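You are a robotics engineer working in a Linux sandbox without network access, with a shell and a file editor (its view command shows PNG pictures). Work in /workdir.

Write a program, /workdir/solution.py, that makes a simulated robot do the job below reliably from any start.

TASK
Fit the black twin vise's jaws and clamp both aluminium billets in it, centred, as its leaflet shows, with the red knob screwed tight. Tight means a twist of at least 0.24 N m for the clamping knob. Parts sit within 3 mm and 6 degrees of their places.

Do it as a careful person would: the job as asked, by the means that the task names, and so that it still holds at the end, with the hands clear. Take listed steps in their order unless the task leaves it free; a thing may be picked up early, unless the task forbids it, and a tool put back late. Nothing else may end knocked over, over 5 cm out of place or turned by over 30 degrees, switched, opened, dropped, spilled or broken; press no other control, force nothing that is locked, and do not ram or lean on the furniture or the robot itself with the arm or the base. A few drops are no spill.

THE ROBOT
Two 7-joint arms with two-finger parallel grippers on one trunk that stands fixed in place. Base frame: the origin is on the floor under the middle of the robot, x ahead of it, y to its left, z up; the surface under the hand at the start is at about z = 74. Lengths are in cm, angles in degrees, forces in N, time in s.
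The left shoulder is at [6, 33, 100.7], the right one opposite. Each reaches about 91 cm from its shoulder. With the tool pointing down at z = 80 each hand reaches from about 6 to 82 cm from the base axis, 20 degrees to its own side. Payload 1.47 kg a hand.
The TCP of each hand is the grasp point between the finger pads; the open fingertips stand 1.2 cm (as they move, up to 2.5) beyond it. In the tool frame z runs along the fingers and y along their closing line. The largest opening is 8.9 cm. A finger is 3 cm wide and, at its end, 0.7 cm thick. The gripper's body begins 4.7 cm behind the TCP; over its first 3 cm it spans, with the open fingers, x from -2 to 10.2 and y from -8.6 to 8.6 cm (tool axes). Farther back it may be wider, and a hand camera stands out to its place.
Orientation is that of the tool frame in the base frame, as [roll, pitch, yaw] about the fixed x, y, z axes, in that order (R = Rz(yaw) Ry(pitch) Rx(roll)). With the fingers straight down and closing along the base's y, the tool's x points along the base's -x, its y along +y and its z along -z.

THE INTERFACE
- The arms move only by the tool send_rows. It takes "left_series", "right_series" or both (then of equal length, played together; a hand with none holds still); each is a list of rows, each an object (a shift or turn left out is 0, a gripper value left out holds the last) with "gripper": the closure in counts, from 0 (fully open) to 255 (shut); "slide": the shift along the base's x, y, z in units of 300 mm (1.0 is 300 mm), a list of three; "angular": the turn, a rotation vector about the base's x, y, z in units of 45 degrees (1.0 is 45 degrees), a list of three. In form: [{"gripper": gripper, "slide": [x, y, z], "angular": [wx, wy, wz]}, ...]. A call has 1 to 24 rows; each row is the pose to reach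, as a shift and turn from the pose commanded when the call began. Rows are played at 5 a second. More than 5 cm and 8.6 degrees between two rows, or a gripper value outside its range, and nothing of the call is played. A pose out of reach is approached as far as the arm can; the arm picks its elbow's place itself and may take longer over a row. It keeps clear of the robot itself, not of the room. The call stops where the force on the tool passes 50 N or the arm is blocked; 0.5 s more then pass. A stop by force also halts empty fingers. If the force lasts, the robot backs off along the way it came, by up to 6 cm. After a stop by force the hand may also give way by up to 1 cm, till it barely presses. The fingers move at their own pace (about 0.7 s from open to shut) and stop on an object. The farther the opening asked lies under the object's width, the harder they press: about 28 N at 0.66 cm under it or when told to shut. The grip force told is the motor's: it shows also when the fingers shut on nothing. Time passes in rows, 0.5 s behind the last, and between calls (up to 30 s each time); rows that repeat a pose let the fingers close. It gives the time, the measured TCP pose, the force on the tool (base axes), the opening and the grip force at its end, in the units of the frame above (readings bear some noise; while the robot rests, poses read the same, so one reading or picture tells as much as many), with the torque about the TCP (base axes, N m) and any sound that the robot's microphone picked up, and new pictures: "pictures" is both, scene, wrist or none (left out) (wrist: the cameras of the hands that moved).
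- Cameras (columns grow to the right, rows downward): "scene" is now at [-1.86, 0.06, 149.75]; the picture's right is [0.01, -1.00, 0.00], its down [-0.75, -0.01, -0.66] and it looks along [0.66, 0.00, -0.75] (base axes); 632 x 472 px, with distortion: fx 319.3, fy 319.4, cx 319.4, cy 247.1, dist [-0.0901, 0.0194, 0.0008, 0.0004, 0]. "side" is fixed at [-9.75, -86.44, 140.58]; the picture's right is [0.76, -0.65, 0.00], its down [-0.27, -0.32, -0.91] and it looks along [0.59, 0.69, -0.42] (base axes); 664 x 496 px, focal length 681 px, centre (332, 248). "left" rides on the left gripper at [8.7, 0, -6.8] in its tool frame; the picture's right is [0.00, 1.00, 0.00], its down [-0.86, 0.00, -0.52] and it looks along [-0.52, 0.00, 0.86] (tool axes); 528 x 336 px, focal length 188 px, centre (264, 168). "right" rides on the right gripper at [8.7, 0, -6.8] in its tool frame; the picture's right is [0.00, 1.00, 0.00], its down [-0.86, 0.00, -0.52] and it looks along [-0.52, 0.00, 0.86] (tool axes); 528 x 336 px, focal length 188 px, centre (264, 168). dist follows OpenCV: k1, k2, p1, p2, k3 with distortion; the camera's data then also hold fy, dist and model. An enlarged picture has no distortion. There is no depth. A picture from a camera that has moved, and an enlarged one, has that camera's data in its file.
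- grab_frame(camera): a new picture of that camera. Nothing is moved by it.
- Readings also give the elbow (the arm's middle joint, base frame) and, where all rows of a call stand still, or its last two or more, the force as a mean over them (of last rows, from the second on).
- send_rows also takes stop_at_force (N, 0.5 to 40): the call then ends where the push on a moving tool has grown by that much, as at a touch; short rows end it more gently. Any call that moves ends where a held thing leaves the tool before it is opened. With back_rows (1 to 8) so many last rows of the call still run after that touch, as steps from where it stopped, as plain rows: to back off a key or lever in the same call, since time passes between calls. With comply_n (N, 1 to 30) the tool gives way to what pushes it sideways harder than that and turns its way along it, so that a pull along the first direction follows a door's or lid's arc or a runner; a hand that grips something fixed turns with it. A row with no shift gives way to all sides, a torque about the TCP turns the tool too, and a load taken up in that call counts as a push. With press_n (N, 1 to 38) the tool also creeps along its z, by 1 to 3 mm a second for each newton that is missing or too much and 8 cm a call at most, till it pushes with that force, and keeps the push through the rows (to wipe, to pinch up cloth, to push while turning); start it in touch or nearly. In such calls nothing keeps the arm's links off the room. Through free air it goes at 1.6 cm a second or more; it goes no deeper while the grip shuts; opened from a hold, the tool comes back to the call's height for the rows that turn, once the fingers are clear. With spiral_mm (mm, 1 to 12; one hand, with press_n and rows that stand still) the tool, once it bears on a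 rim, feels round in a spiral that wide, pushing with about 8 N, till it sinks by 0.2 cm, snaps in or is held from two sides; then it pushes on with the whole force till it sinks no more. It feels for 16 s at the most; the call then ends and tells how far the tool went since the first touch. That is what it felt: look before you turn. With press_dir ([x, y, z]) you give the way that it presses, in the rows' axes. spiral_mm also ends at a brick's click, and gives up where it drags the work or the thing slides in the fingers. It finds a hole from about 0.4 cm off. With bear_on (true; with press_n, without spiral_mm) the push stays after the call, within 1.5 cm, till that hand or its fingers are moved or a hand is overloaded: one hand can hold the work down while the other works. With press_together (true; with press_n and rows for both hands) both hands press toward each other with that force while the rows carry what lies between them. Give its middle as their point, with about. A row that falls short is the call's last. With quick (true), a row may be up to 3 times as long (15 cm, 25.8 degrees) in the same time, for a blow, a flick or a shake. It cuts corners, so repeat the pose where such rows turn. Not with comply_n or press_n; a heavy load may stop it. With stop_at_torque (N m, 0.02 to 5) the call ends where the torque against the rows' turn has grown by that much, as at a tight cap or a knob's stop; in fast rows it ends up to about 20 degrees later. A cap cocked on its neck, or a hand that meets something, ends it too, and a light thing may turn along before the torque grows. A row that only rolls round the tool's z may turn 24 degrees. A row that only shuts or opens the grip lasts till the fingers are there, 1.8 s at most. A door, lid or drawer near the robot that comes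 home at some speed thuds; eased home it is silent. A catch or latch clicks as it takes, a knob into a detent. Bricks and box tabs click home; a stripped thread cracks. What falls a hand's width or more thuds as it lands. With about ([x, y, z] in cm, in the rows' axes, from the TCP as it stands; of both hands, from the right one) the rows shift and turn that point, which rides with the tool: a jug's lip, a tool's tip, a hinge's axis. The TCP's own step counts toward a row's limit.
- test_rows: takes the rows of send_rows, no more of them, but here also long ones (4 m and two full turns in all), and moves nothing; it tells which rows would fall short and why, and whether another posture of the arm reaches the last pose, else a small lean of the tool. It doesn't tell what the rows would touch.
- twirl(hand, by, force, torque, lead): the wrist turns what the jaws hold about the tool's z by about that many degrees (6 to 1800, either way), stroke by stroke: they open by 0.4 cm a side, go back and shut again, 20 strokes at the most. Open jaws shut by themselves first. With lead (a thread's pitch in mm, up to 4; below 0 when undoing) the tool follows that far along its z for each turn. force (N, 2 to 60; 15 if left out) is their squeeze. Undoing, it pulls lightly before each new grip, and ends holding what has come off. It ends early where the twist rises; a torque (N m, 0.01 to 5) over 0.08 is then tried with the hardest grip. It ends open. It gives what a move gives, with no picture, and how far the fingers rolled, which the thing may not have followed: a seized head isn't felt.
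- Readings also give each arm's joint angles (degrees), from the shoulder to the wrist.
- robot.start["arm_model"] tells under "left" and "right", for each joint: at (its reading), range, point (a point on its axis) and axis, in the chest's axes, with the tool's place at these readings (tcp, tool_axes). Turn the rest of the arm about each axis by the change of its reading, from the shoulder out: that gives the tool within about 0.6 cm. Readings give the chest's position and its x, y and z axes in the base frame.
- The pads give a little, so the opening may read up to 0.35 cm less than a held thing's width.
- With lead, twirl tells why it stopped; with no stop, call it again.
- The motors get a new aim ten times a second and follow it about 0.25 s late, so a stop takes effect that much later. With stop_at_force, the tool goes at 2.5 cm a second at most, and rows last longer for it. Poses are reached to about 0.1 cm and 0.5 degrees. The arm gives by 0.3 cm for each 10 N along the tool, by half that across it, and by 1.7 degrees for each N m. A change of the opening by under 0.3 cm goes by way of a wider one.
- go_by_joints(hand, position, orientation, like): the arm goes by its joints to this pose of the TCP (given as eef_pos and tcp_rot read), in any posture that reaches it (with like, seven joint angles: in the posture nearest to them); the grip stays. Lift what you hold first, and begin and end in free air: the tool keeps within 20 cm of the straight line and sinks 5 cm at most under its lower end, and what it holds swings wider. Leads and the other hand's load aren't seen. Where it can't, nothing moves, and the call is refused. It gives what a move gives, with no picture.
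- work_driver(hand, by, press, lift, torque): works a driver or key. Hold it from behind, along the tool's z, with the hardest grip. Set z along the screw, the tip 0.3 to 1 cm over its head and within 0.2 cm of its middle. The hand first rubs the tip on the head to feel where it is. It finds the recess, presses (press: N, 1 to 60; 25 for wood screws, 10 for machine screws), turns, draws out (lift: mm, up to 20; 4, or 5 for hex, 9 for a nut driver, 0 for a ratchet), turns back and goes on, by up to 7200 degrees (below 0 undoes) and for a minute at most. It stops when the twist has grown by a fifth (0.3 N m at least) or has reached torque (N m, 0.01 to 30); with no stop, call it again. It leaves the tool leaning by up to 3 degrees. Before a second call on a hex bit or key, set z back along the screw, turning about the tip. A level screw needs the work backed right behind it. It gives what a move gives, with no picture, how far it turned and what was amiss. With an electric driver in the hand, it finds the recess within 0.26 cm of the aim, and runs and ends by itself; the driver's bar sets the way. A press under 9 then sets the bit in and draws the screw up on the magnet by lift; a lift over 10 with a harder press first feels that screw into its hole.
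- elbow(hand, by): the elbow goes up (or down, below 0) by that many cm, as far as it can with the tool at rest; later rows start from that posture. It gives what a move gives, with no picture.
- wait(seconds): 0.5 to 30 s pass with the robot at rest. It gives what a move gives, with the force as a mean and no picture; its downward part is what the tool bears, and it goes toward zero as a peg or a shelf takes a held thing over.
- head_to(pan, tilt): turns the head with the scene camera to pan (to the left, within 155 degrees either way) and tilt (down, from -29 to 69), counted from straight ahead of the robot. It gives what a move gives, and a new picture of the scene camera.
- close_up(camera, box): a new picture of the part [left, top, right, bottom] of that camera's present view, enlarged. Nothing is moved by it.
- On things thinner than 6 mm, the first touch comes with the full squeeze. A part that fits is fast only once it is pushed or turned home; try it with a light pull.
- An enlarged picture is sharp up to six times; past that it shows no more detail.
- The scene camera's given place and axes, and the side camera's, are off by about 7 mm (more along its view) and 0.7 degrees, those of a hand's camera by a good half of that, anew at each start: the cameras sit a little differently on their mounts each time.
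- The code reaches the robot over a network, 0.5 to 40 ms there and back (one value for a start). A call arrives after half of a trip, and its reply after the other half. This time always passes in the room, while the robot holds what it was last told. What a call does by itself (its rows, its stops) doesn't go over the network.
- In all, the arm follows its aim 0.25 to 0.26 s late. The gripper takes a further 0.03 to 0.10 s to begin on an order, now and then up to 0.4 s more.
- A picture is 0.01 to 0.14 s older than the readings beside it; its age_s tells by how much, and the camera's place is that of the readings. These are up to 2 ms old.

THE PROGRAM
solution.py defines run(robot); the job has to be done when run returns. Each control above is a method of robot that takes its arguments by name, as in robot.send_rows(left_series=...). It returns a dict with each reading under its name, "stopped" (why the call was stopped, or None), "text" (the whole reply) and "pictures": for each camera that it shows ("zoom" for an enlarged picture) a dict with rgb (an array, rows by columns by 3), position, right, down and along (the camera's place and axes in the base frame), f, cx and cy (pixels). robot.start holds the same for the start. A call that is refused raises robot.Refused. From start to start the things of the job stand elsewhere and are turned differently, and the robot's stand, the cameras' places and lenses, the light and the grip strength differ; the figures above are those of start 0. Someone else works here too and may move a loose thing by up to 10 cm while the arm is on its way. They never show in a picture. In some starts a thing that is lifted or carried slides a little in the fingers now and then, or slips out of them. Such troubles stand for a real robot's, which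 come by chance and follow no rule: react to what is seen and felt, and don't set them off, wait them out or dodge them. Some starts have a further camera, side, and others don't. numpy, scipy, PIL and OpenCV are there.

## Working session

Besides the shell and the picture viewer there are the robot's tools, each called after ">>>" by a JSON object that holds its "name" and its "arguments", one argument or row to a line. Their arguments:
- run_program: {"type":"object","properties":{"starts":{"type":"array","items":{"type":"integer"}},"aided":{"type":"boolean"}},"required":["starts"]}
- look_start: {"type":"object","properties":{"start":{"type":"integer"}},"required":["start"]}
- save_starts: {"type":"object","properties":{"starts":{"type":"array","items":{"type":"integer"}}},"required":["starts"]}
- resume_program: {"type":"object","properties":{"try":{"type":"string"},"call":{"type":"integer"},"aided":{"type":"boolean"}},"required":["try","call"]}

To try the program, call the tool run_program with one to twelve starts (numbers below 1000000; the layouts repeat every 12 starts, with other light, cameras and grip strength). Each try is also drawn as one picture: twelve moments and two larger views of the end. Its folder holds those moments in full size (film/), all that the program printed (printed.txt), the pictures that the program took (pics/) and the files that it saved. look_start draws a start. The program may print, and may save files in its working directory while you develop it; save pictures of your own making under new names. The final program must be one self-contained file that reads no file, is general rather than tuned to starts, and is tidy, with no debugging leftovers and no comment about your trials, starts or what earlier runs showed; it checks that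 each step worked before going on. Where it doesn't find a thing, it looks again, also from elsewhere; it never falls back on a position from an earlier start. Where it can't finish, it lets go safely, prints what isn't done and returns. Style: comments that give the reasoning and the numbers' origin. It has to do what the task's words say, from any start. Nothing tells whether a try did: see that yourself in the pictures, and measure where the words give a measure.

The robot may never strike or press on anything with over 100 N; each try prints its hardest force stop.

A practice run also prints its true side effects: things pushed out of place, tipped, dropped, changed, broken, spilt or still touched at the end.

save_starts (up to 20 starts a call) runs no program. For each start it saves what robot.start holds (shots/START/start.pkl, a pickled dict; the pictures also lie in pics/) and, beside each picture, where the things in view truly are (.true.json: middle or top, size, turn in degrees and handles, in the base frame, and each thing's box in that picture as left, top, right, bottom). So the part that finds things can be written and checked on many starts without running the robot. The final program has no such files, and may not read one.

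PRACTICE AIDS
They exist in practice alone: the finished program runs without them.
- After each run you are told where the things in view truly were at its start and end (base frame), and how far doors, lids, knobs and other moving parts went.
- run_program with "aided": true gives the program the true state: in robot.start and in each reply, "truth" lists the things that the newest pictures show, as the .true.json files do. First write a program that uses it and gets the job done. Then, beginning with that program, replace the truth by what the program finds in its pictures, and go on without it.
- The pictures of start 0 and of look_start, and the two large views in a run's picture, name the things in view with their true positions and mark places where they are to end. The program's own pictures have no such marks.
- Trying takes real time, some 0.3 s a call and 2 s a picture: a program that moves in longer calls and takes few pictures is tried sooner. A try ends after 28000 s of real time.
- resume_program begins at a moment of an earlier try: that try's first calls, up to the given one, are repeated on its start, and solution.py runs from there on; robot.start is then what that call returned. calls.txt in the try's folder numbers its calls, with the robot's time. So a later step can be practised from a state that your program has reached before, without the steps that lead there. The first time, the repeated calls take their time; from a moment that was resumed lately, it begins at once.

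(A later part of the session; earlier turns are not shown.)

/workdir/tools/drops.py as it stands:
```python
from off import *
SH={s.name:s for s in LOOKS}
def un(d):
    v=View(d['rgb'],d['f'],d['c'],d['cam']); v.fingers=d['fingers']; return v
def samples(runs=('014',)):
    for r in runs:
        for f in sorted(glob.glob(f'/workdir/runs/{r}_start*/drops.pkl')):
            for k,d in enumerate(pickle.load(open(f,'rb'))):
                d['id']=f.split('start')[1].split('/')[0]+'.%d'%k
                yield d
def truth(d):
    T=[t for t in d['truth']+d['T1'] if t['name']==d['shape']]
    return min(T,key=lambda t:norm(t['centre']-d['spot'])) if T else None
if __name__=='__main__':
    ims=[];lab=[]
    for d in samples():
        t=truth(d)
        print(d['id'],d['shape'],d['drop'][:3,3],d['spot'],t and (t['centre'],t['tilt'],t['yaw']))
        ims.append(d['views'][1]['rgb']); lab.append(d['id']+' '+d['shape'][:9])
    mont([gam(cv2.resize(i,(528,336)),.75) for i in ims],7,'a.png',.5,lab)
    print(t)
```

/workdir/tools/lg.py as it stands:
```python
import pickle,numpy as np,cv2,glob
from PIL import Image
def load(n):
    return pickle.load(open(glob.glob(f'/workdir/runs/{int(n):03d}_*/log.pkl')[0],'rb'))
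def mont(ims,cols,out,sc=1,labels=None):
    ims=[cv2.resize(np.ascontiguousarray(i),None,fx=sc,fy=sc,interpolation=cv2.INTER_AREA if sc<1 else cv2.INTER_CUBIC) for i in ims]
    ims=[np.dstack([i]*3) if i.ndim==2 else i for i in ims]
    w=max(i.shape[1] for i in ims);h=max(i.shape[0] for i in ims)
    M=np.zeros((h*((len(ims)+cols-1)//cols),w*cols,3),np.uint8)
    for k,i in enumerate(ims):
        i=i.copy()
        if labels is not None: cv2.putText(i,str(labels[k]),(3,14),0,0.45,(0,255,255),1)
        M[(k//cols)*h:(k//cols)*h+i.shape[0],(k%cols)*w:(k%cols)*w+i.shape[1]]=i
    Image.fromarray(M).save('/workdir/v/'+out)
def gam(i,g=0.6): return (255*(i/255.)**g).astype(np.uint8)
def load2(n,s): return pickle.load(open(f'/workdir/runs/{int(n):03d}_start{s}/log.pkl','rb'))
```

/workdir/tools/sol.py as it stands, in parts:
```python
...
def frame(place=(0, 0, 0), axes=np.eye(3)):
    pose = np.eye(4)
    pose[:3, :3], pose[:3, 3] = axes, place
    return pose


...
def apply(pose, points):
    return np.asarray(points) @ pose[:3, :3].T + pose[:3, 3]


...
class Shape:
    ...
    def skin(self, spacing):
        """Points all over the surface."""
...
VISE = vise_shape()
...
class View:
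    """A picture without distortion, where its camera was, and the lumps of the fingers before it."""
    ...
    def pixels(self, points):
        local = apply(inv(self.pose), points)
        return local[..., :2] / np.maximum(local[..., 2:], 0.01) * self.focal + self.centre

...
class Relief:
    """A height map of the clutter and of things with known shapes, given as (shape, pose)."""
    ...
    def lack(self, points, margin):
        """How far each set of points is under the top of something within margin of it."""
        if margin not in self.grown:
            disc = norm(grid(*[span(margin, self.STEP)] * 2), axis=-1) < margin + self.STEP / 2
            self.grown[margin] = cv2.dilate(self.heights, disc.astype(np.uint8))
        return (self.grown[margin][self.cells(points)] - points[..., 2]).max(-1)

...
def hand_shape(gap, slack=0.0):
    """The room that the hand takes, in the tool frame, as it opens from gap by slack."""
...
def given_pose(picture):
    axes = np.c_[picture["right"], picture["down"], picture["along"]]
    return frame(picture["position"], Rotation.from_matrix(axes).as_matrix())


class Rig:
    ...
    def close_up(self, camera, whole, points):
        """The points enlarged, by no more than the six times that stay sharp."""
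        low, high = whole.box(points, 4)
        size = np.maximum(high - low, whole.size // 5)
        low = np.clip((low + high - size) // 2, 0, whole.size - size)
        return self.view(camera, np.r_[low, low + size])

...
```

>>> {"name": "run_program", "arguments": {
  "starts": [240,241,242,243,244,245,246,247,248,249,250,251]
}}

```text
start 240: the program ran to its end; ended at 540 s after 367 calls; force stops 0; side effects: none; picture: runs/016_start240/film.png
truly, at the start (base frame, cm): fixed jaw middle [57.7, 11.4, 75.1], turned -85.0 degrees; sliding jaw middle [67.8, 24.0, 75.1], turned -93.0 degrees; aluminium billet middle [75.0, 15.9, 75.7], turned 1.0 degrees; fixed jaw middle [56.5, -9.0, 75.1], turned 105.0 degrees; sliding jaw middle [56.0, -19.3, 75.1], turned 125.0 degrees; aluminium billet middle [67.0, -20.0, 75.7], turned -29.0 degrees; brass wedge middle [66.6, 15.8, 75.6], turned -74.0 degrees; clamping knob middle [62.7, -30.6, 75.8], turned -90.0 degrees; collet chuck middle [67.5, 69.5, 80.9], turned -50.0 degrees
truly, at the end (base frame, cm): fixed jaw middle [68.0, 5.7, 81.1], turned 90.0 degrees; sliding jaw middle [68.0, -0.9, 81.1], turned 90.0 degrees; aluminium billet middle [67.9, 2.2, 83.1], turned -90.0 degrees; fixed jaw middle [68.0, -11.7, 81.1], turned -90.0 degrees; sliding jaw middle [68.0, -5.1, 81.1], turned -90.0 degrees; aluminium billet middle [68.1, -8.2, 83.1], turned -90.0 degrees; brass wedge middle [68.0, -3.0, 81.8], turned -90.0 degrees; clamping knob middle [68.0, -3.0, 85.2], turned -63.0 degrees; collet chuck middle [67.5, 69.5, 80.9], turned -50.0 degrees; gold collet middle [64.9, 37.0, 76.0], turned -90.0 degrees
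Setback: the aluminium billet is not where it was
Done: both billets are clamped and the knob is tight.

start 241: the program ran to its end; ended at 608 s after 400 calls; force stops 0; side effects: none; picture: runs/016_start241/film.png
truly, at the start (base frame, cm): fixed jaw middle [55.8, 5.5, 75.1], turned -106.0 degrees; sliding jaw middle [55.8, 15.3, 75.1], turned -102.0 degrees; aluminium billet middle [75.3, 16.5, 75.7], turned 30.0 degrees; fixed jaw middle [62.5, -20.5, 75.1], turned 89.0 degrees; sliding jaw middle [74.4, -23.3, 75.1], turned 88.0 degrees; aluminium billet middle [80.0, -11.2, 75.7], turned 5.0 degrees; brass wedge middle [66.4, 14.2, 75.6], turned -112.0 degrees; clamping knob middle [81.2, -29.6, 75.8], turned -76.0 degrees
truly, at the end (base frame, cm): fixed jaw middle [68.0, 5.7, 81.1], turned 90.0 degrees; sliding jaw middle [68.0, -0.9, 81.1], turned 90.0 degrees; aluminium billet middle [68.1, 2.2, 83.1], turned -90.0 degrees; fixed jaw middle [68.0, -11.7, 81.1], turned -90.0 degrees; sliding jaw middle [68.0, -5.1, 81.1], turned -90.0 degrees; aluminium billet middle [68.1, -8.2, 83.1], turned 90.0 degrees; brass wedge middle [68.1, -3.0, 81.8], turned -90.0 degrees; clamping knob middle [68.0, -3.0, 85.2], turned -131.0 degrees; collet chuck middle [67.5, 69.5, 80.9], turned -50.0 degrees; gold collet middle [64.9, 37.0, 76.0], turned -90.0 degrees
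Setback: the fixed jaw lies otherwise than it seemed
Done: both billets are clamped and the knob is tight.

start 242: the program ran to its end; ended at 724 s after 560 calls; force stops 0; side effects: none; picture: runs/016_start242/film.png
truly, at the start (base frame, cm): fixed jaw middle [60.6, 11.2, 75.1], turned -68.0 degrees; sliding jaw middle [59.9, 22.2, 75.1], turned -97.0 degrees; aluminium billet middle [70.4, 13.5, 75.7], turned -9.0 degrees; fixed jaw middle [58.6, -20.7, 75.1], turned 102.0 degrees; sliding jaw middle [72.8, -21.5, 75.1], turned 90.0 degrees; aluminium billet middle [76.0, -14.9, 75.7], turned -2.0 degrees; brass wedge middle [78.9, 26.1, 75.6], turned -78.0 degrees; clamping knob middle [70.2, -30.7, 75.8], turned -122.0 degrees; twist drill middle [64.9, 31.0, 79.2], turned -90.0 degrees; gold collet middle [64.9, 37.0, 76.0], turned -90.0 degrees; ruby stylus middle [71.1, 31.0, 78.6], turned -90.0 degrees; collet nut middle [71.1, 36.8, 77.1], turned -90.0 degrees
truly, at the end (base frame, cm): fixed jaw middle [68.0, 5.7, 81.1], turned 90.0 degrees; sliding jaw middle [68.0, -0.8, 81.1], turned 90.0 degrees; aluminium billet middle [68.1, 2.2, 83.1], turned 90.0 degrees; fixed jaw middle [68.0, -11.7, 81.1], turned -90.0 degrees; sliding jaw middle [68.0, -5.1, 81.1], turned -90.0 degrees; aluminium billet middle [68.0, -8.1, 83.1], turned 90.0 degrees; brass wedge middle [68.0, -3.0, 81.8], turned 90.0 degrees; clamping knob middle [68.0, -3.0, 85.2], turned 108.0 degrees; collet chuck middle [67.5, 69.5, 80.9], turned -50.0 degrees; gold collet middle [64.9, 37.0, 76.0], turned -90.0 degrees
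Setback: the fixed jaw did not come along
Setback: the fixed jaw did not come along
Done: both billets are clamped and the knob is tight.

start 243: the program ran to its end; ended at 580 s after 381 calls; force stops 0; side effects: none; picture: runs/016_start243/film.png
truly, at the start (base frame, cm): fixed jaw middle [57.7, 2.7, 75.1], turned -116.0 degrees; sliding jaw middle [53.1, 15.4, 75.1], turned -72.0 degrees; aluminium billet middle [78.7, 13.8, 75.7], turned -27.0 degrees; fixed jaw middle [61.9, -21.9, 75.1], turned 97.0 degrees; sliding jaw middle [57.3, -30.2, 75.1], turned 99.0 degrees; aluminium billet middle [75.5, -21.1, 75.7], turned -22.0 degrees; brass wedge middle [68.4, 12.2, 75.6], turned -99.0 degrees; clamping knob middle [76.8, -30.4, 75.8], turned -109.0 degrees
truly, at the end (base frame, cm): fixed jaw middle [68.0, 5.7, 81.1], turned 90.0 degrees; sliding jaw middle [68.0, -0.9, 81.1], turned 90.0 degrees; aluminium billet middle [68.1, 2.1, 83.1], turned -90.0 degrees; fixed jaw middle [68.0, -11.7, 81.1], turned -90.0 degrees; sliding jaw middle [68.0, -5.2, 81.1], turned -90.0 degrees; aluminium billet middle [68.1, -8.2, 83.1], turned -90.0 degrees; brass wedge middle [68.1, -3.0, 81.8], turned -90.0 degrees; clamping knob middle [68.0, -3.0, 85.2], turned 153.0 degrees; collet chuck middle [67.5, 69.5, 80.9], turned -50.0 degrees; gold collet middle [64.9, 37.0, 76.0], turned -90.0 degrees
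Done: both billets are clamped and the knob is tight.

start 244: the program ran to its end; ended at 560 s after 372 calls; force stops 0; side effects: none; picture: runs/016_start244/film.png
truly, at the start (base frame, cm): fixed jaw middle [56.7, 11.5, 75.1], turned -87.0 degrees; sliding jaw middle [70.0, 22.7, 75.1], turned -59.0 degrees; aluminium billet middle [75.2, 14.2, 75.7], turned 19.0 degrees; fixed jaw middle [57.3, -16.3, 75.1], turned 64.0 degrees; sliding jaw middle [69.3, -21.7, 75.1], turned 116.0 degrees; aluminium billet middle [78.8, -20.9, 75.7], turned 34.0 degrees; brass wedge middle [66.1, 11.6, 75.6], turned -83.0 degrees; clamping knob middle [71.6, -30.4, 75.8], turned -93.0 degrees; twist drill middle [64.9, 31.0, 79.2], turned -90.0 degrees; gold collet middle [64.9, 37.0, 76.0], turned -90.0 degrees; ruby stylus middle [71.1, 31.0, 78.6], turned -90.0 degrees; collet nut middle [71.1, 36.8, 77.1], turned -90.0 degrees
truly, at the end (base frame, cm): fixed jaw middle [68.0, 5.7, 81.1], turned 91.0 degrees; sliding jaw middle [68.0, -0.9, 81.1], turned 90.0 degrees; aluminium billet middle [68.1, 2.1, 83.1], turned -90.0 degrees; fixed jaw middle [68.0, -11.7, 81.1], turned -90.0 degrees; sliding jaw middle [68.0, -5.2, 81.1], turned -90.0 degrees; aluminium billet middle [68.0, -8.2, 83.1], turned 90.0 degrees; brass wedge middle [67.9, -3.0, 81.8], turned -90.0 degrees; clamping knob middle [68.0, -3.0, 85.2], turned -108.0 degrees; collet chuck middle [67.5, 69.5, 80.9], turned -50.0 degrees; gold collet middle [64.9, 37.0, 76.0], turned -90.0 degrees
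Setback: the sliding jaw lies otherwise than it seemed
Done: both billets are clamped and the knob is tight.

start 245: the program ran to its end; ended at 548 s after 352 calls; force stops 0; side effects: none; picture: runs/016_start245/film.png
truly, at the start (base frame, cm): fixed jaw middle [64.2, 14.6, 75.1], turned -85.0 degrees; sliding jaw middle [53.0, 9.9, 75.1], turned -80.0 degrees; aluminium billet middle [74.0, 13.6, 75.7], turned 25.0 degrees; fixed jaw middle [62.8, -16.5, 75.1], turned 54.0 degrees; sliding jaw middle [54.6, -29.0, 75.1], turned 116.0 degrees; aluminium billet middle [79.2, -17.9, 75.7], turned 4.0 degrees; brass wedge middle [74.6, 25.0, 75.6], turned -88.0 degrees; clamping knob middle [72.7, -28.5, 75.8], turned -66.0 degrees; twist drill middle [64.9, 31.0, 79.2], turned -90.0 degrees; gold collet middle [64.9, 37.0, 76.0], turned -90.0 degrees; ruby stylus middle [71.1, 31.0, 78.6], turned -90.0 degrees; collet nut middle [71.1, 36.8, 77.1], turned -90.0 degrees
truly, at the end (base frame, cm): fixed jaw middle [68.0, 5.7, 81.1], turned 90.0 degrees; sliding jaw middle [68.0, -0.8, 81.1], turned 90.0 degrees; aluminium billet middle [68.0, 2.2, 83.1], turned -90.0 degrees; fixed jaw middle [68.0, -11.7, 81.1], turned -90.0 degrees; sliding jaw middle [68.0, -5.1, 81.1], turned -90.0 degrees; aluminium billet middle [68.0, -8.1, 83.1], turned 90.0 degrees; brass wedge middle [68.0, -3.0, 81.8], turned 90.0 degrees; clamping knob middle [68.0, -3.0, 85.2], turned 106.0 degrees; collet chuck middle [67.5, 69.5, 80.9], turned -50.0 degrees; gold collet middle [64.9, 37.0, 76.0], turned -90.0 degrees
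Done: both billets are clamped and the knob is tight.

start 246: the program ran to its end; ended at 559 s after 404 calls; force stops 0; side effects: none; picture: runs/016_start246/film.png
truly, at the start (base frame, cm): fixed jaw middle [55.0, 8.3, 75.1], turned -87.0 degrees; sliding jaw middle [54.1, 21.2, 75.1], turned -61.0 degrees; aluminium billet middle [73.5, 12.5, 75.7], turned 24.0 degrees; fixed jaw middle [55.0, -13.2, 75.1], turned 128.0 degrees; sliding jaw middle [72.9, -20.9, 75.1], turned 59.0 degrees; aluminium billet middle [82.4, -13.9, 75.7], turned -5.0 degrees; brass wedge middle [75.5, 24.8, 75.6], turned -78.0 degrees; clamping knob middle [63.1, -23.7, 75.8], turned -82.0 degrees; twist drill middle [64.9, 31.0, 79.2], turned -90.0 degrees; gold collet middle [64.9, 37.0, 76.0], turned -90.0 degrees; ruby stylus middle [71.1, 31.0, 78.6], turned -90.0 degrees
truly, at the end (base frame, cm): fixed jaw middle [68.0, 5.7, 81.1], turned 89.0 degrees; sliding jaw middle [68.0, -0.9, 81.1], turned 90.0 degrees; aluminium billet middle [68.0, 2.1, 83.1], turned -90.0 degrees; fixed jaw middle [68.0, -11.7, 81.1], turned -90.0 degrees; sliding jaw middle [68.0, -5.1, 81.1], turned -90.0 degrees; aluminium billet middle [68.0, -8.2, 83.1], turned 90.0 degrees; brass wedge middle [68.0, -3.0, 81.8], turned -90.0 degrees; clamping knob middle [68.0, -3.0, 85.2], turned -100.0 degrees; collet chuck middle [67.5, 69.5, 80.9], turned -50.0 degrees; gold collet middle [64.9, 37.0, 76.0], turned -90.0 degrees
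Done: both billets are clamped and the knob is tight.

start 247: the program ran to its end; ended at 487 s after 424 calls; force stops 0; side effects: none; picture: runs/016_start247/film.png
truly, at the start (base frame, cm): fixed jaw middle [59.5, 12.1, 75.1], turned -76.0 degrees; sliding jaw middle [64.7, 20.8, 75.1], turned -73.0 degrees; aluminium billet middle [74.1, 13.2, 75.7], turned -7.0 degrees; fixed jaw middle [52.2, -16.2, 75.1], turned 76.0 degrees; sliding jaw middle [77.3, -20.4, 75.1], turned 108.0 degrees; aluminium billet middle [79.6, -10.7, 75.7], turned 29.0 degrees; brass wedge middle [75.8, 23.1, 75.6], turned -92.0 degrees; clamping knob middle [67.1, -23.5, 75.8], turned -81.0 degrees; twist drill middle [64.9, 31.0, 79.2], turned -90.0 degrees; gold collet middle [64.9, 37.0, 76.0], turned -90.0 degrees; ruby stylus middle [71.1, 31.0, 78.6], turned -90.0 degrees; collet nut middle [71.1, 36.8, 77.1], turned -90.0 degrees; touch probe middle [77.3, 34.0, 77.5], turned -90.0 degrees
truly, at the end (base frame, cm): fixed jaw middle [68.0, 5.7, 81.1], turned 89.0 degrees; sliding jaw middle [66.8, 13.1, 75.1], turned -71.0 degrees; aluminium billet middle [74.1, 13.2, 75.7], turned -7.0 degrees; fixed jaw middle [68.0, -11.7, 81.1], turned -90.0 degrees; sliding jaw middle [68.0, -5.0, 81.1], turned -90.0 degrees; aluminium billet middle [79.6, -10.7, 75.7], turned 29.0 degrees; brass wedge middle [75.8, 23.1, 75.6], turned -92.0 degrees; clamping knob middle [67.1, -23.5, 75.8], turned -81.0 degrees; collet chuck middle [67.5, 69.5, 80.9], turned -50.0 degrees; gold collet middle [64.9, 37.0, 76.0], turned -90.0 degrees
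Setback: the fingers did not close on the sliding jaw as they should
Setback: the fingers met something at the sliding jaw
Setback: the fingers met something at the sliding jaw
Setback: the fingers met something at the sliding jaw
Setback: the fingers met something at the sliding jaw
Setback: the fingers met something at the sliding jaw
Setback: the fingers met something at the sliding jaw
Setback: the fingers met something at the sliding jaw
Setback: the fingers met something at the sliding jaw
Setback: the fingers met something at the sliding jaw
Setback: the fingers met something at the sliding jaw
Setback: the fingers met something at the sliding jaw
Setback: the fingers met something at the sliding jaw
Not done: too many tries have failed. Still to fit: sliding jaw, aluminium billet, brass wedge, clamping knob

start 248: the program ran to its end; ended at 576 s after 407 calls; force stops 0; side effects: none; picture: runs/016_start248/film.png
truly, at the start (base frame, cm): fixed jaw middle [61.8, 12.8, 75.1], turned -67.0 degrees; sliding jaw middle [67.5, 24.3, 75.1], turned -130.0 degrees; aluminium billet middle [75.3, 14.2, 75.7], turned -28.0 degrees; fixed jaw middle [67.4, -21.5, 75.1], turned 97.0 degrees; sliding jaw middle [58.3, -15.1, 75.1], turned 87.0 degrees; aluminium billet middle [77.6, -21.6, 75.7], turned 23.0 degrees; brass wedge middle [76.8, 21.8, 75.6], turned -86.0 degrees; clamping knob middle [86.6, -24.6, 75.8], turned -98.0 degrees; twist drill middle [64.9, 31.0, 79.2], turned -90.0 degrees; gold collet middle [64.9, 37.0, 76.0], turned -90.0 degrees; ruby stylus middle [71.1, 31.0, 78.6], turned -90.0 degrees; collet nut middle [71.1, 36.8, 77.1], turned -90.0 degrees
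truly, at the end (base frame, cm): fixed jaw middle [68.0, 5.7, 81.1], turned 90.0 degrees; sliding jaw middle [68.0, -0.9, 81.1], turned 91.0 degrees; aluminium billet middle [68.1, 2.2, 83.1], turned -90.0 degrees; fixed jaw middle [68.0, -11.7, 81.1], turned -90.0 degrees; sliding jaw middle [68.0, -5.1, 81.1], turned -90.0 degrees; aluminium billet middle [68.0, -8.2, 83.1], turned -90.0 degrees; brass wedge middle [68.0, -3.0, 81.8], turned -90.0 degrees; clamping knob middle [68.0, -3.0, 85.2], turned -179.0 degrees; collet chuck middle [67.5, 69.5, 80.9], turned -50.0 degrees; gold collet middle [64.9, 37.0, 76.0], turned -90.0 degrees
Done: both billets are clamped and the knob is tight.

start 249: the program ran to its end; ended at 750 s after 488 calls; force stops 0; side effects: none; picture: runs/016_start249/film.png
truly, at the start (base frame, cm): fixed jaw middle [57.9, 5.1, 75.1], turned -112.0 degrees; sliding jaw middle [60.3, 19.0, 75.1], turned -94.0 degrees; aluminium billet middle [77.5, 15.0, 75.7], turned 21.0 degrees; fixed jaw middle [58.1, -14.7, 75.1], turned 121.0 degrees; sliding jaw middle [64.7, -26.6, 75.1], turned 111.0 degrees; aluminium billet middle [77.8, -22.1, 75.7], turned -1.0 degrees; brass wedge middle [64.4, 12.2, 75.6], turned -106.0 degrees; clamping knob middle [76.3, -30.6, 75.8], turned -126.0 degrees; twist drill middle [64.9, 31.0, 79.2], turned -90.0 degrees; gold collet middle [64.9, 37.0, 76.0], turned -90.0 degrees; ruby stylus middle [71.1, 31.0, 78.6], turned -90.0 degrees; collet nut middle [71.1, 36.8, 77.1], turned -90.0 degrees
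truly, at the end (base frame, cm): fixed jaw middle [68.0, -11.7, 81.1], turned -90.0 degrees; sliding jaw middle [68.0, -0.8, 81.1], turned 90.0 degrees; aluminium billet middle [68.0, 2.2, 83.1], turned -90.0 degrees; fixed jaw middle [68.0, 5.7, 81.1], turned 90.0 degrees; sliding jaw middle [68.0, -5.1, 81.1], turned -90.0 degrees; aluminium billet middle [68.1, -8.2, 83.1], turned -90.0 degrees; brass wedge middle [68.1, -3.0, 81.8], turned -90.0 degrees; clamping knob middle [68.0, -3.0, 85.2], turned 148.0 degrees; collet chuck middle [67.5, 69.5, 80.9], turned -50.0 degrees; gold collet middle [64.9, 37.0, 76.0], turned -90.0 degrees; twist drill middle [64.9, 31.0, 79.2], turned -90.0 degrees
Setback: the aluminium billet did not come along
Setback: the aluminium billet did not come along
Done: both billets are clamped and the knob is tight.

start 250: the program ran to its end; ended at 584 s after 394 calls; force stops 0; side effects: none; picture: runs/016_start250/film.png
truly, at the start (base frame, cm): fixed jaw middle [59.9, 12.5, 75.1], turned -77.0 degrees; sliding jaw middle [60.5, 22.2, 75.1], turned -63.0 degrees; aluminium billet middle [79.0, 15.7, 75.7], turned -5.0 degrees; fixed jaw middle [55.7, -14.4, 75.1], turned 111.0 degrees; sliding jaw middle [62.9, -29.0, 75.1], turned 124.0 degrees; aluminium billet middle [72.5, -19.4, 75.7], turned -33.0 degrees; brass wedge middle [74.0, 24.9, 75.6], turned -108.0 degrees; clamping knob middle [74.6, -29.9, 75.8], turned -80.0 degrees; twist drill middle [64.9, 31.0, 79.2], turned -90.0 degrees; gold collet middle [64.9, 37.0, 76.0], turned -90.0 degrees; ruby stylus middle [71.1, 31.0, 78.6], turned -90.0 degrees; collet nut middle [71.1, 36.8, 77.1], turned -90.0 degrees; touch probe middle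 [77.3, 34.0, 77.5], turned -90.0 degrees
truly, at the end (base frame, cm): fixed jaw middle [68.0, 5.7, 81.1], turned 90.0 degrees; sliding jaw middle [68.0, -0.9, 81.1], turned 90.0 degrees; aluminium billet middle [68.1, 2.1, 83.1], turned -90.0 degrees; fixed jaw middle [68.0, -11.7, 81.1], turned -90.0 degrees; sliding jaw middle [68.0, -5.1, 81.1], turned -90.0 degrees; aluminium billet middle [68.0, -8.2, 83.1], turned 90.0 degrees; brass wedge middle [68.0, -3.0, 81.8], turned -90.0 degrees; clamping knob middle [68.0, -3.0, 85.2], turned -86.0 degrees; collet chuck middle [67.5, 69.5, 80.9], turned -50.0 degrees; gold collet middle [64.9, 37.0, 76.0], turned -90.0 degrees
Setback: the fixed jaw is not where it was
Done: both billets are clamped and the knob is tight.

start 251: the program ran to its end; ended at 714 s after 487 calls; force stops 0; side effects: none; picture: runs/016_start251/film.png
truly, at the start (base frame, cm): fixed jaw middle [54.4, 8.8, 75.1], turned -59.0 degrees; sliding jaw middle [71.5, 24.6, 75.1], turned -81.0 degrees; aluminium billet middle [74.7, 11.3, 75.7], turned 26.0 degrees; fixed jaw middle [58.2, -19.4, 75.1], turned 81.0 degrees; sliding jaw middle [60.9, -27.8, 75.1], turned 80.0 degrees; aluminium billet middle [75.7, -18.3, 75.7], turned -31.0 degrees; brass wedge middle [63.5, 11.9, 75.6], turned -78.0 degrees; clamping knob middle [86.9, -28.6, 75.8], turned -128.0 degrees; twist drill middle [64.9, 31.0, 79.2], turned -90.0 degrees; gold collet middle [64.9, 37.0, 76.0], turned -90.0 degrees; ruby stylus middle [71.1, 31.0, 78.6], turned -90.0 degrees; collet nut middle [71.1, 36.8, 77.1], turned -90.0 degrees
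truly, at the end (base frame, cm): fixed jaw middle [68.0, 5.7, 81.1], turned 90.0 degrees; sliding jaw middle [68.0, -0.9, 81.1], turned 90.0 degrees; aluminium billet middle [68.1, 2.1, 83.1], turned -90.0 degrees; fixed jaw middle [68.0, -11.7, 81.1], turned -90.0 degrees; sliding jaw middle [68.0, -5.2, 81.1], turned -90.0 degrees; aluminium billet middle [68.0, -8.2, 83.1], turned 90.0 degrees; brass wedge middle [68.1, -3.0, 81.8], turned -90.0 degrees; clamping knob middle [68.0, -3.0, 85.2], turned -176.0 degrees; collet chuck middle [67.5, 69.5, 80.9], turned -50.0 degrees; gold collet middle [64.9, 37.0, 76.0], turned -90.0 degrees
Setback: the clamping knob is not where it was
Done: both billets are clamped and the knob is tight.
```

```bash
cd /workdir && grep -v "found\|sighting" runs/016_start247/trace.txt | cut -c1-230 | sed -n '22,62p'; grep "found sliding" runs/016_start247/trace.txt | sed -n '1,30p' | cut -c1-120; cat tools/ov.py
```

```text
178 197s gripped 7.06 [ 0.  -0.9  0.7] [ 0.06  0.01  0.05 -0.01  0.22 -0.19]
180 197s grasp 0.56 [-0.08  0.    0.  ] 
186 205s held 0.73 [-0.03  0.08  0.58] 7.06 
188 208s down 0 True [ 0.07 -0.03  0.35 -0.01 -0.14 -0.26] [ 0.   0.1 -1.2]
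189 223s STOP send_rows stopped in row 3 (right hand): it sank and bears again, or is held from two sides; the commanded pose is now the measured one
189 223s spiral [ 0.13  0.17 -0.3   1.79  0.56  0.33] [ 0.2  0.5 -2.1]
190 224s slid [ 0.1   0.21 -0.29  1.79  0.36  0.33] [-2.3 -3.6 -1. ]
194 226s placed 1 sliding jaw 0.79 [-0.06  0.08 -0.08  0.41  3.16  0.36] 
205 232s plan sliding jaw 22.73 0 2.50 0.02 [66.89 13.12 74.03] [54.05 10.   74.03] 0.00
210 242s close 0.79 [65, 42] [-0.03 -0.05  0.01 -0.03  0.02  0.06]
211 246s SETBACK the fingers met something at the sliding jaw []
224 254s plan sliding jaw 22.73 0 2.50 0.04 [66.86 13.07 74.03] [54.05 10.   74.03] 0.00
229 263s close 0.80 [75, 42] [-0.    0.    0.01 -0.02  0.01 -0.01]
230 267s SETBACK the fingers met something at the sliding jaw []
243 274s plan sliding jaw 22.73 0 2.50 0.06 [66.85 13.07 74.04] [54.05 10.   74.03] 0.00
248 286s close 0.81 [64, 38] [ 0.01 -0.02  0.   -0.02  0.01  0.  ]
249 290s SETBACK the fingers met something at the sliding jaw []
262 297s plan sliding jaw 22.73 0 2.50 0.07 [66.87 13.05 74.05] [54.05 10.   74.03] 0.00
267 307s close 0.79 [63, 39] [ 0.    0.02  0.   -0.02  0.02  0.02]
268 311s SETBACK the fingers met something at the sliding jaw []
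281 318s plan sliding jaw 22.73 0 2.50 0.10 [66.87 13.07 74.05] [54.05 10.   74.03] 0.00
286 329s close 0.81 [64, 40] [-0.01 -0.01  0.   -0.02  0.03 -0.01]
287 332s SETBACK the fingers met something at the sliding jaw []
300 340s plan sliding jaw 22.73 0 2.50 0.13 [66.86 13.05 74.06] [54.05 10.   74.03] 0.00
305 349s close 0.80 [65, 23] [-0.    0.01  0.01 -0.02  0.02 -0.11]
306 352s SETBACK the fingers met something at the sliding jaw []
319 360s plan sliding jaw 22.73 0 2.50 0.16 [66.86 13.07 74.06] [54.05 10.   74.03] 0.00
324 370s close 0.80 [65, 41] [ 0.01  0.01  0.   -0.   -0.01 -0.02]
325 373s SETBACK the fingers met something at the sliding jaw []
338 381s plan sliding jaw 22.73 0 2.50 0.16 [66.86 13.07 74.06] [54.05 10.   74.03] 0.00
343 391s close 0.82 [76, 41] [ 0.   -0.01  0.01 -0.03  0.01  0.09]
344 395s SETBACK the fingers met something at the sliding jaw []
357 402s plan sliding jaw 22.74 0 2.50 0.19 [66.87 13.06 74.07] [54.05 10.   74.03] 0.00
362 413s close 0.80 [63, 38] [-0.01  0.01 -0.   -0.02 -0.01 -0.04]
363 416s SETBACK the fingers met something at the sliding jaw []
376 424s plan sliding jaw 22.74 0 2.50 0.20 [66.86 13.07 74.07] [54.05 10.   74.03] 0.00
381 434s close 0.81 [64, 38] [ 0.02 -0.   -0.   -0.01 -0.01  0.07]
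382 438s SETBACK the fingers met something at the sliding jaw []
395 445s plan sliding jaw 22.74 0 2.50 0.21 [66.88 13.07 74.07] [54.05 10.   74.03] 0.00
400 455s close 0.79 [65, 40] [-0.    0.    0.    0.    0.01 -0.09]
401 459s SETBACK the fingers met something at the sliding jaw []
84 95s found sliding jaw 0.80 [71, 51] [ 77.4  -20.35 108.15]
84 95s found sliding jaw 0.67 [57, 82] [ 64.78  20.78 -73.17]
84 95s found sliding jaw 0.38 [22, 34] [ 65.48  29.22 -90.  ]
84 95s found sliding jaw 0.38 [24, 32] [  63.36   32.09 -179.85]
84 95s found sliding jaw 0.32 [40, 26] [65.5  38.67 89.86]
84 95s found sliding jaw 0.30 [23, 28] [ 63.32  35.94 179.43]
84 95s found sliding jaw 0.29 [32, 39] [ 76.92  37.37 -65.37]
84 95s found sliding jaw 0.22 [17, 21] [  68.39   36.18 -172.51]
93 95s found sliding jaw 0.82 [73, 54] [ 77.41 -20.37 108.11]
93 95s found sliding jaw 0.67 [57, 81] [ 64.77  20.79 -73.2 ]
93 95s found sliding jaw 0.39 [22, 34] [  63.33   32.09 -179.09]
93 95s found sliding jaw 0.37 [24, 33] [ 65.53  29.22 -90.09]
93 95s found sliding jaw 0.33 [40, 27] [65.5  38.66 89.89]
93 95s found sliding jaw 0.29 [23, 26] [  63.29   35.94 -179.03]
93 95s found sliding jaw 0.26 [33, 35] [ 76.89  37.38 -65.66]
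124 132s found sliding jaw 0.82 [73, 53] [ 77.41 -20.37 108.18]
124 132s found sliding jaw 0.67 [57, 82] [ 64.77  20.79 -73.23]
124 132s found sliding jaw 0.39 [24, 34] [ 65.54  29.22 -90.02]
124 132s found sliding jaw 0.38 [23, 33] [  63.32   32.09 -179.56]
124 132s found sliding jaw 0.33 [40, 27] [65.51 38.66 89.97]
124 132s found sliding jaw 0.31 [24, 28] [ 63.32  35.98 179.44]
124 132s found sliding jaw 0.25 [32, 31] [ 76.74  36.65 119.03]
154 163s found sliding jaw 0.82 [73, 54] [ 77.4  -20.36 108.18]
154 163s found sliding jaw 0.67 [57, 82] [ 64.75  20.8  -73.22]
154 163s found sliding jaw 0.38 [23, 33] [  63.3    32.1  -179.16]
154 163s found sliding jaw 0.37 [23, 33] [ 65.52  29.23 -90.04]
154 163s found sliding jaw 0.33 [40, 27] [65.49 38.67 89.89]
154 163s found sliding jaw 0.29 [23, 26] [  63.28   35.95 -179.18]
154 163s found sliding jaw 0.25 [31, 35] [ 76.89  37.39 -65.45]
172 182s found sliding jaw 0.84 [74, 54] [ 77.41 -20.37 108.12]
import sys; from lg import *
d=pickle.load(open(f'/workdir/runs/{int(sys.argv[1]):03d}_start{sys.argv[2]}/dev.pkl','rb'))
I=[int(a) for a in sys.argv[3:]] or range(len(d['over']))
n=len(I); cols=2 if n<=4 else 3 if n<=9 else 4 if n<=16 else 6
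mont([d['over'][i] for i in I],cols,'a.png',min(1,3/cols))
```

View /workdir/runs/016_start247/film.png

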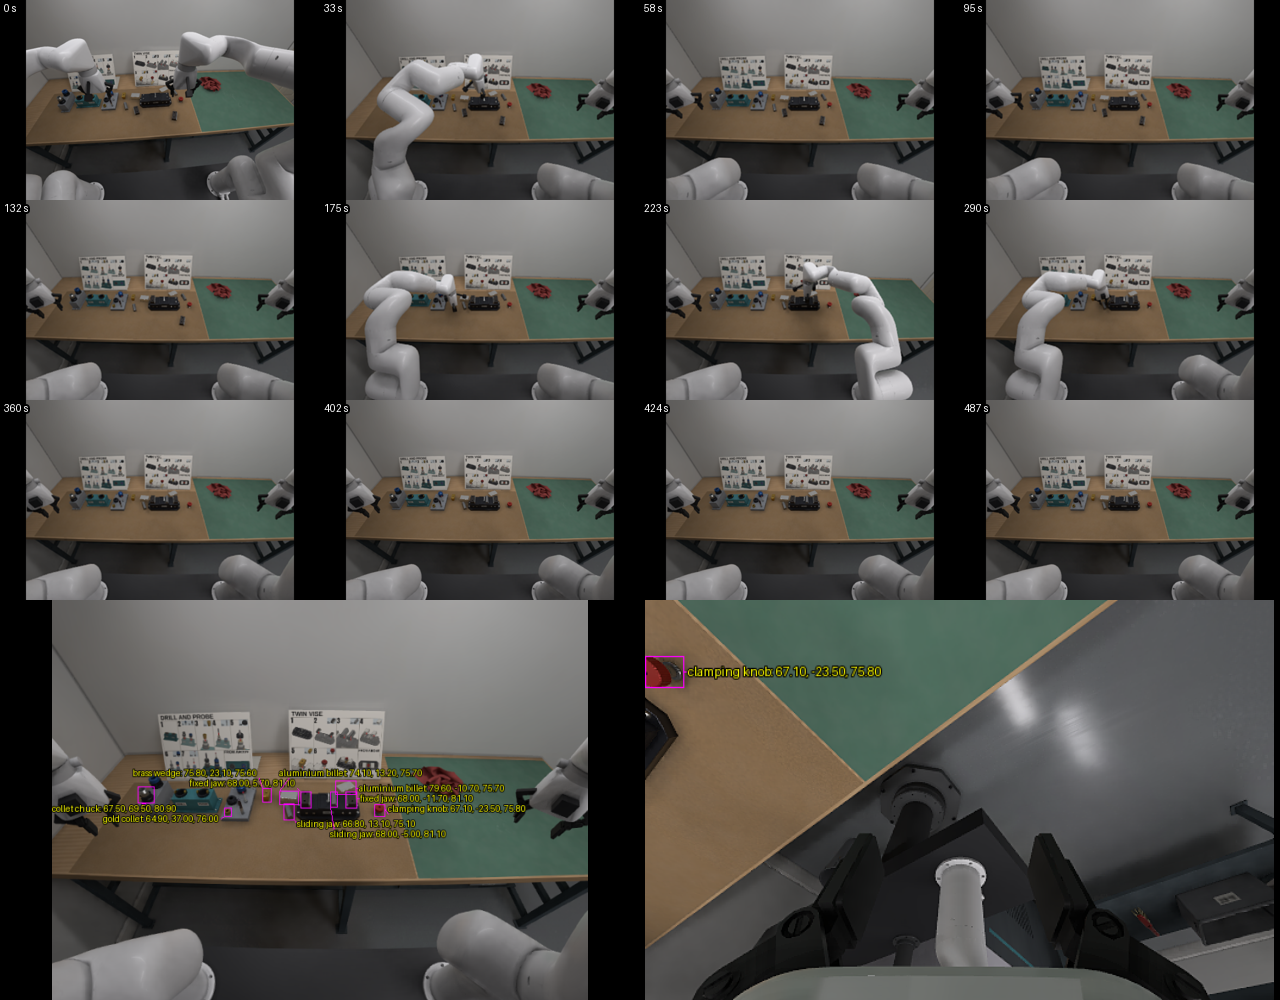

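```bash
cd /workdir && grep -v "found\|sighting" runs/016_start247/trace.txt | cut -c1-200 | sed -n '15,21p'; ls runs/016_start247/film | tr '\n' ' '; cp solution.py /tmp/keep_solution.py; cat > solution.py <<'E'
import numpy as np
def run(robot):
    s=robot.start
    for k in ('left_eef_pos','left_tcp_rot','left_wrist_force','left_torque','left_finger_gap','stopped'): print(k,s.get(k))
    print(s['text'][:300])
    robot.close_up(camera='scene',box=[225,165,335,247])
    robot.grab_frame(camera='left')
    try: robot.grab_frame(camera='side')
    except Exception as e: print(e)
    raise SystemExit
E
```

```text
143 158s placed 1 fixed jaw 0.80 [ 0.04 -0.06 -0.01 -0.28 -0.61 -0.28] 
154 163s plan sliding jaw 4.58 0 7.00 0.03 [64.78 20.78 74.03] [67.98 -1.   80.03] 0.00
158 171s close 0.69 [54, 28] [-0.01 -0.06  0.01  0.09  0.02 -0.04]
160 176s gripped 5.98 [-0.4  0.1  0.3] [ 0.   -0.04  0.01 -0.07 -0.32  0.1 ]
160 176s SETBACK the fingers did not close on the sliding jaw as they should []
172 182s plan sliding jaw 7.78 1 7.00 4.02 [ 77.4  -20.35  74.03] [67.98 -5.   80.03] 0.00
176 192s close 0.70 [35, 27] [-0.14  0.06 -0.01  0.07  0.02  0.14]
00_0s.png 01_33s.png 02_58s.png 03_95s.png 04_132s.png 05_175s.png 06_223s.png 07_290s.png 08_360s.png 09_402s.png 10_424s.png 11_487s.png 
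```

>>> {"name": "resume_program", "arguments": {
  "try": "016_start247",
  "call": 211
}}

```text
start 247: the program ran to its end; ended at 246 s after 3 calls; force stops 0; side effects: none; picture: runs/017_start247/film.png
truly, at the start (base frame, cm): fixed jaw middle [59.5, 12.1, 75.1], turned -76.0 degrees; sliding jaw middle [64.7, 20.8, 75.1], turned -73.0 degrees; aluminium billet middle [74.1, 13.2, 75.7], turned -7.0 degrees; fixed jaw middle [52.2, -16.2, 75.1], turned 76.0 degrees; sliding jaw middle [77.3, -20.4, 75.1], turned 108.0 degrees; aluminium billet middle [79.6, -10.7, 75.7], turned 29.0 degrees; brass wedge middle [75.8, 23.1, 75.6], turned -92.0 degrees; clamping knob middle [67.1, -23.5, 75.8], turned -81.0 degrees; twist drill middle [64.9, 31.0, 79.2], turned -90.0 degrees; gold collet middle [64.9, 37.0, 76.0], turned -90.0 degrees; ruby stylus middle [71.1, 31.0, 78.6], turned -90.0 degrees; collet nut middle [71.1, 36.8, 77.1], turned -90.0 degrees; touch probe middle [77.3, 34.0, 77.5], turned -90.0 degrees
truly, at the end (base frame, cm): fixed jaw middle [68.0, 5.7, 81.1], turned 90.0 degrees; sliding jaw middle [66.8, 13.1, 75.1], turned -71.0 degrees; aluminium billet middle [74.1, 13.2, 75.7], turned -7.0 degrees; fixed jaw middle [68.0, -11.7, 81.1], turned -90.0 degrees; sliding jaw middle [68.0, -5.0, 81.1], turned -90.0 degrees; aluminium billet middle [79.6, -10.7, 75.7], turned 29.0 degrees; brass wedge middle [75.8, 23.1, 75.6], turned -92.0 degrees; clamping knob middle [67.1, -23.5, 75.8], turned -81.0 degrees; ruby stylus middle [71.1, 31.0, 78.6], turned -90.0 degrees; twist drill middle [64.9, 31.0, 79.2], turned -90.0 degrees; touch probe middle [77.3, 34.0, 77.5], turned -90.0 degrees; collet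 nut middle [71.1, 36.8, 77.1], turned -90.0 degrees; gold collet middle [64.9, 37.0, 76.0], turned -90.0 degrees; leaflet middle [97.8, -6.7, 87.3], turned -91.0 degrees
left_eef_pos [68.32, 13.76, 77.9]
left_tcp_rot [179.5, -0.5, 18.9]
left_wrist_force [-0.4, 0.0, -0.6]
left_torque [0.0, 0.0, 0.04]
left_finger_gap 3.38
stopped stopped in row 15 (left hand): the force on the tool changed by as much as was asked; the commanded pose now lies on the row's line, as far along as the tool got
t: 246.1
left_eef_pos: [68.32, 13.76, 77.9]
left_tcp_rot: [179.5, -0.5, 18.9]
left_wrist_force: [-0.4, 0.0, -0.6]
left_torque: [0.0, 0.0, 0.04]
left_finger_gap: 3.38
left_gripper_force: 0.0
left_joint angles: [10.6, 47.9, 9.0, 78.9, -8.2, 53.2, 40.5]
left_elbow: [30.39, 27.39, 116.2]
right_eef_pos:
```

```bash
cd /workdir && cp /tmp/keep_solution.py solution.py; ls runs/017_start247/pics | tail; cd tools; python3 - <<'E'
from lg import *
F=sorted(glob.glob('/workdir/runs/017_start247/pics/*.png'))[-3:]
print(F)
mont([gam(np.array(Image.open(f).convert('RGB'))) for f in F],2,'a.png',1.3)
E
```

```text
241_zoom.json
241_zoom.png
242_left.json
242_left.png
243_side.json
243_side.png
['/workdir/runs/017_start247/pics/241_zoom.png', '/workdir/runs/017_start247/pics/242_left.png', '/workdir/runs/017_start247/pics/243_side.png']
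```

View /workdir/v/a.png

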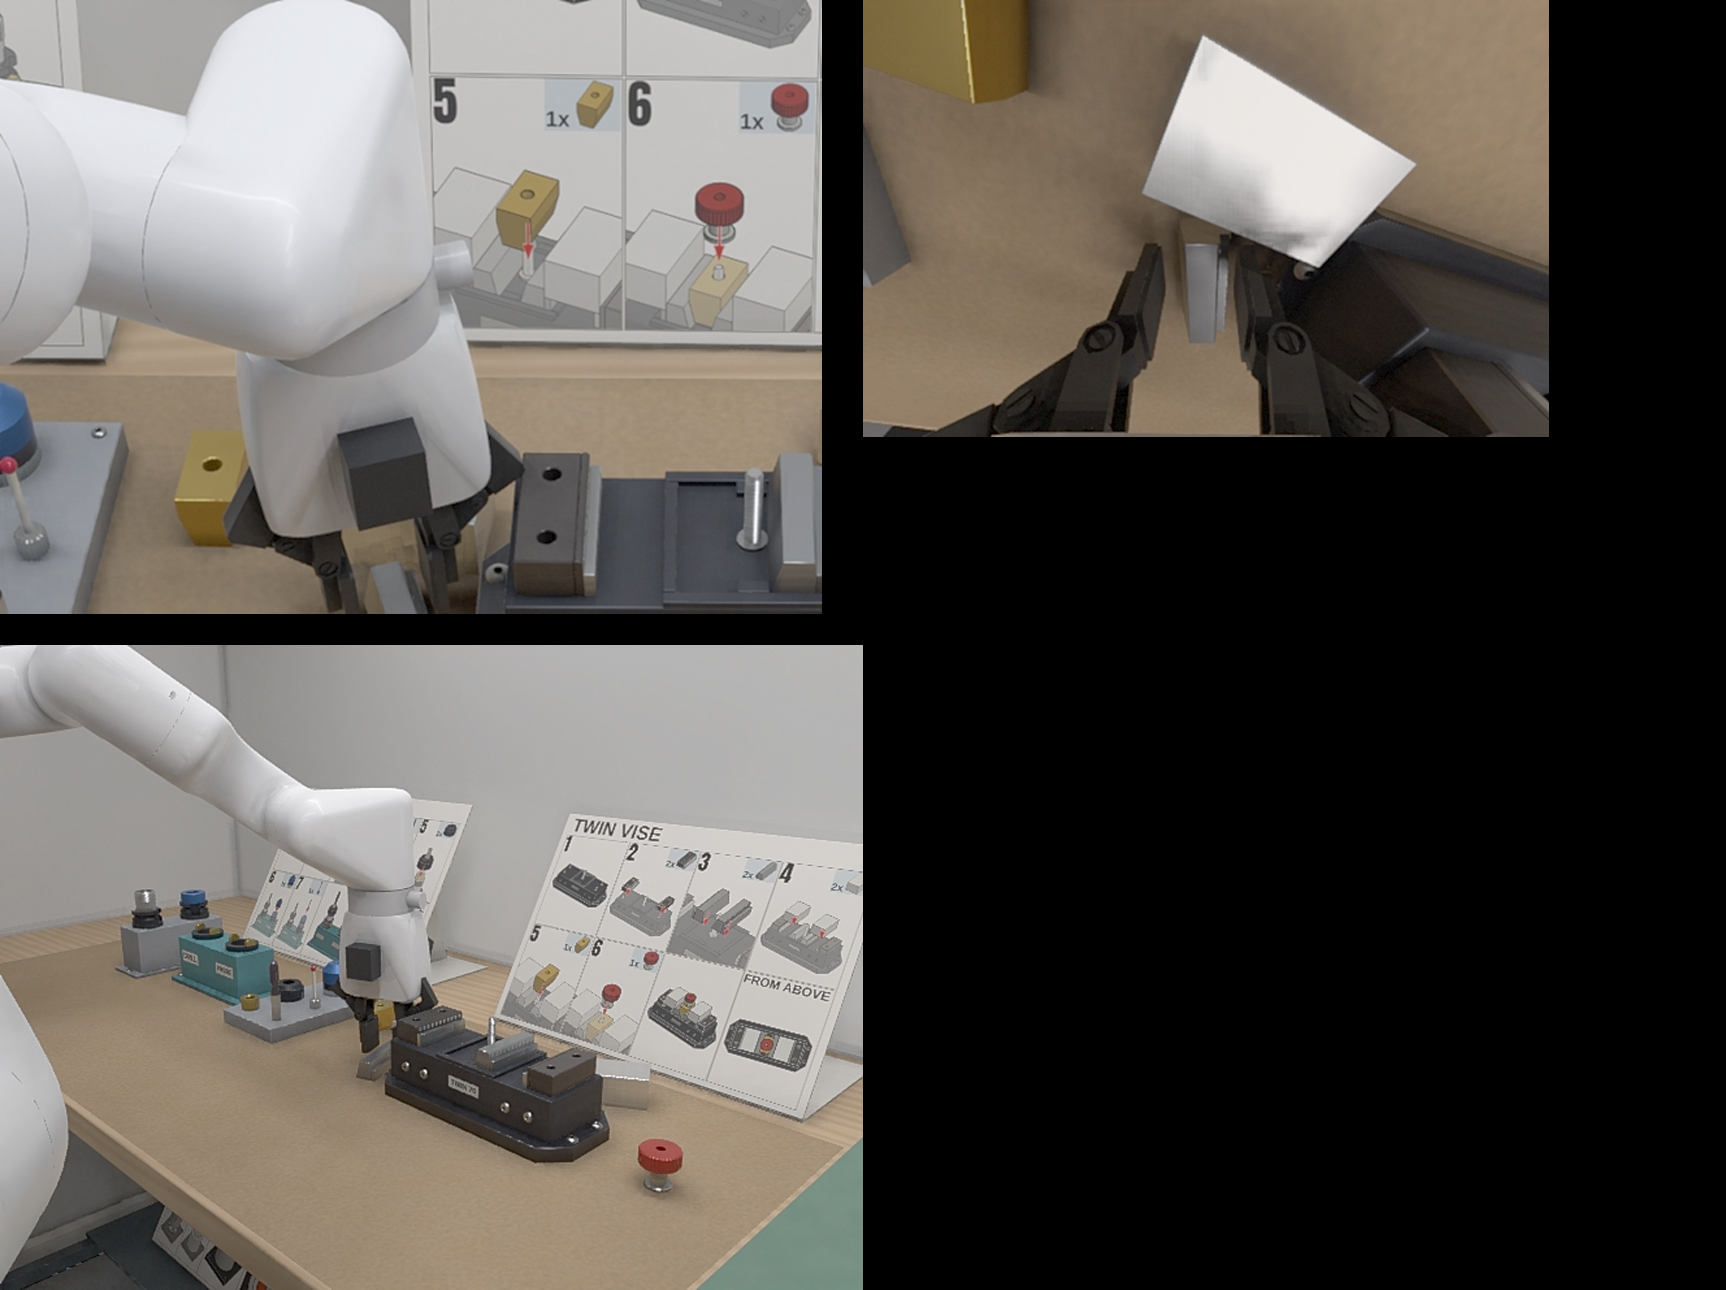

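```bash
cd /workdir/tools; cat > k1.py <<'E'
from drops import *
import json
d=pickle.load(open('/workdir/runs/016_start247/dev.pkl','rb')); st=d['state'][-1]
tool=frame([68.32,13.76,77.9],Rotation.from_euler('xyz',[179.5,-.5,18.9],degrees=True).as_matrix())
ims=[]
for name,cam in (('241_zoom','scene'),('242_left','left')):
    j=json.load(open(f'/workdir/runs/017_start247/pics/{name}.json')); rgb=np.array(Image.open(f'/workdir/runs/017_start247/pics/{name}.png').convert('RGB'))
    v=View(rgb,j['f'],(j['cx'],j['cy']),(given_pose(j) if cam=='scene' else tool)@st['mounts'][cam])
    if cam=='scene':
        for px in ((523,467),(226,520),(232,543),(500,493)):
            T=inv(tool)@v.pose; r=T[:3,:3]@np.r_[(np.array(px)/1.3-v.centre)/v.focal,1]
            print(px,[T[:3,3]+r*(x-T[0,3])/r[0] for x in (-.7,0,.7)])
    im=cv2.resize(gam(rgb,.5),None,fx=2,fy=2,interpolation=cv2.INTER_CUBIC)
    for h in hand_shape(3.38).hulls:
        P=((v.pixels(apply(tool,h.points))+.5)*2).astype(np.int32)
        if np.abs(P).max()<5000: cv2.polylines(im,[cv2.convexHull(P)],True,(0,255,0),1)
    ims.append(im)
mont(ims,1,'a.png')
rel=Relief(st['vise'][2,3]-6,st['clutter'],[(VISE,st['vise'])]+[(SH[n],st['vise']@p) for n,p in st['filled']]+[(SH[n],p) for n,p in st['loose'] if n!='sliding jaw'])
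print([rel.lack(apply(tool,hand_shape(2.5,.9).skin(.6)),m) for m in (0.0,.15,.4,.9)])
E
python3 k1.py
```

```text
(523, 467) [array([-0.7 ,  6.58, -5.02]), array([ 0.  ,  6.73, -4.34]), array([ 0.7 ,  6.89, -3.65])]
(226, 520) [array([-0.7 , -6.68, -5.93]), array([ 0.  , -6.66, -5.25]), array([ 0.7 , -6.65, -4.58])]
(232, 543) [array([-0.7 , -6.65, -4.49]), array([ 0.  , -6.63, -3.8 ]), array([ 0.7 , -6.61, -3.11])]
(500, 493) [array([-0.7 ,  5.42, -3.75]), array([ 0.  ,  5.57, -3.05]), array([ 0.7 ,  5.71, -2.36])]
[np.float64(-1.3493093509928116), np.float64(-1.3493093509928116), np.float64(-0.727269691756149), np.float64(0.5030540158310401)]
```

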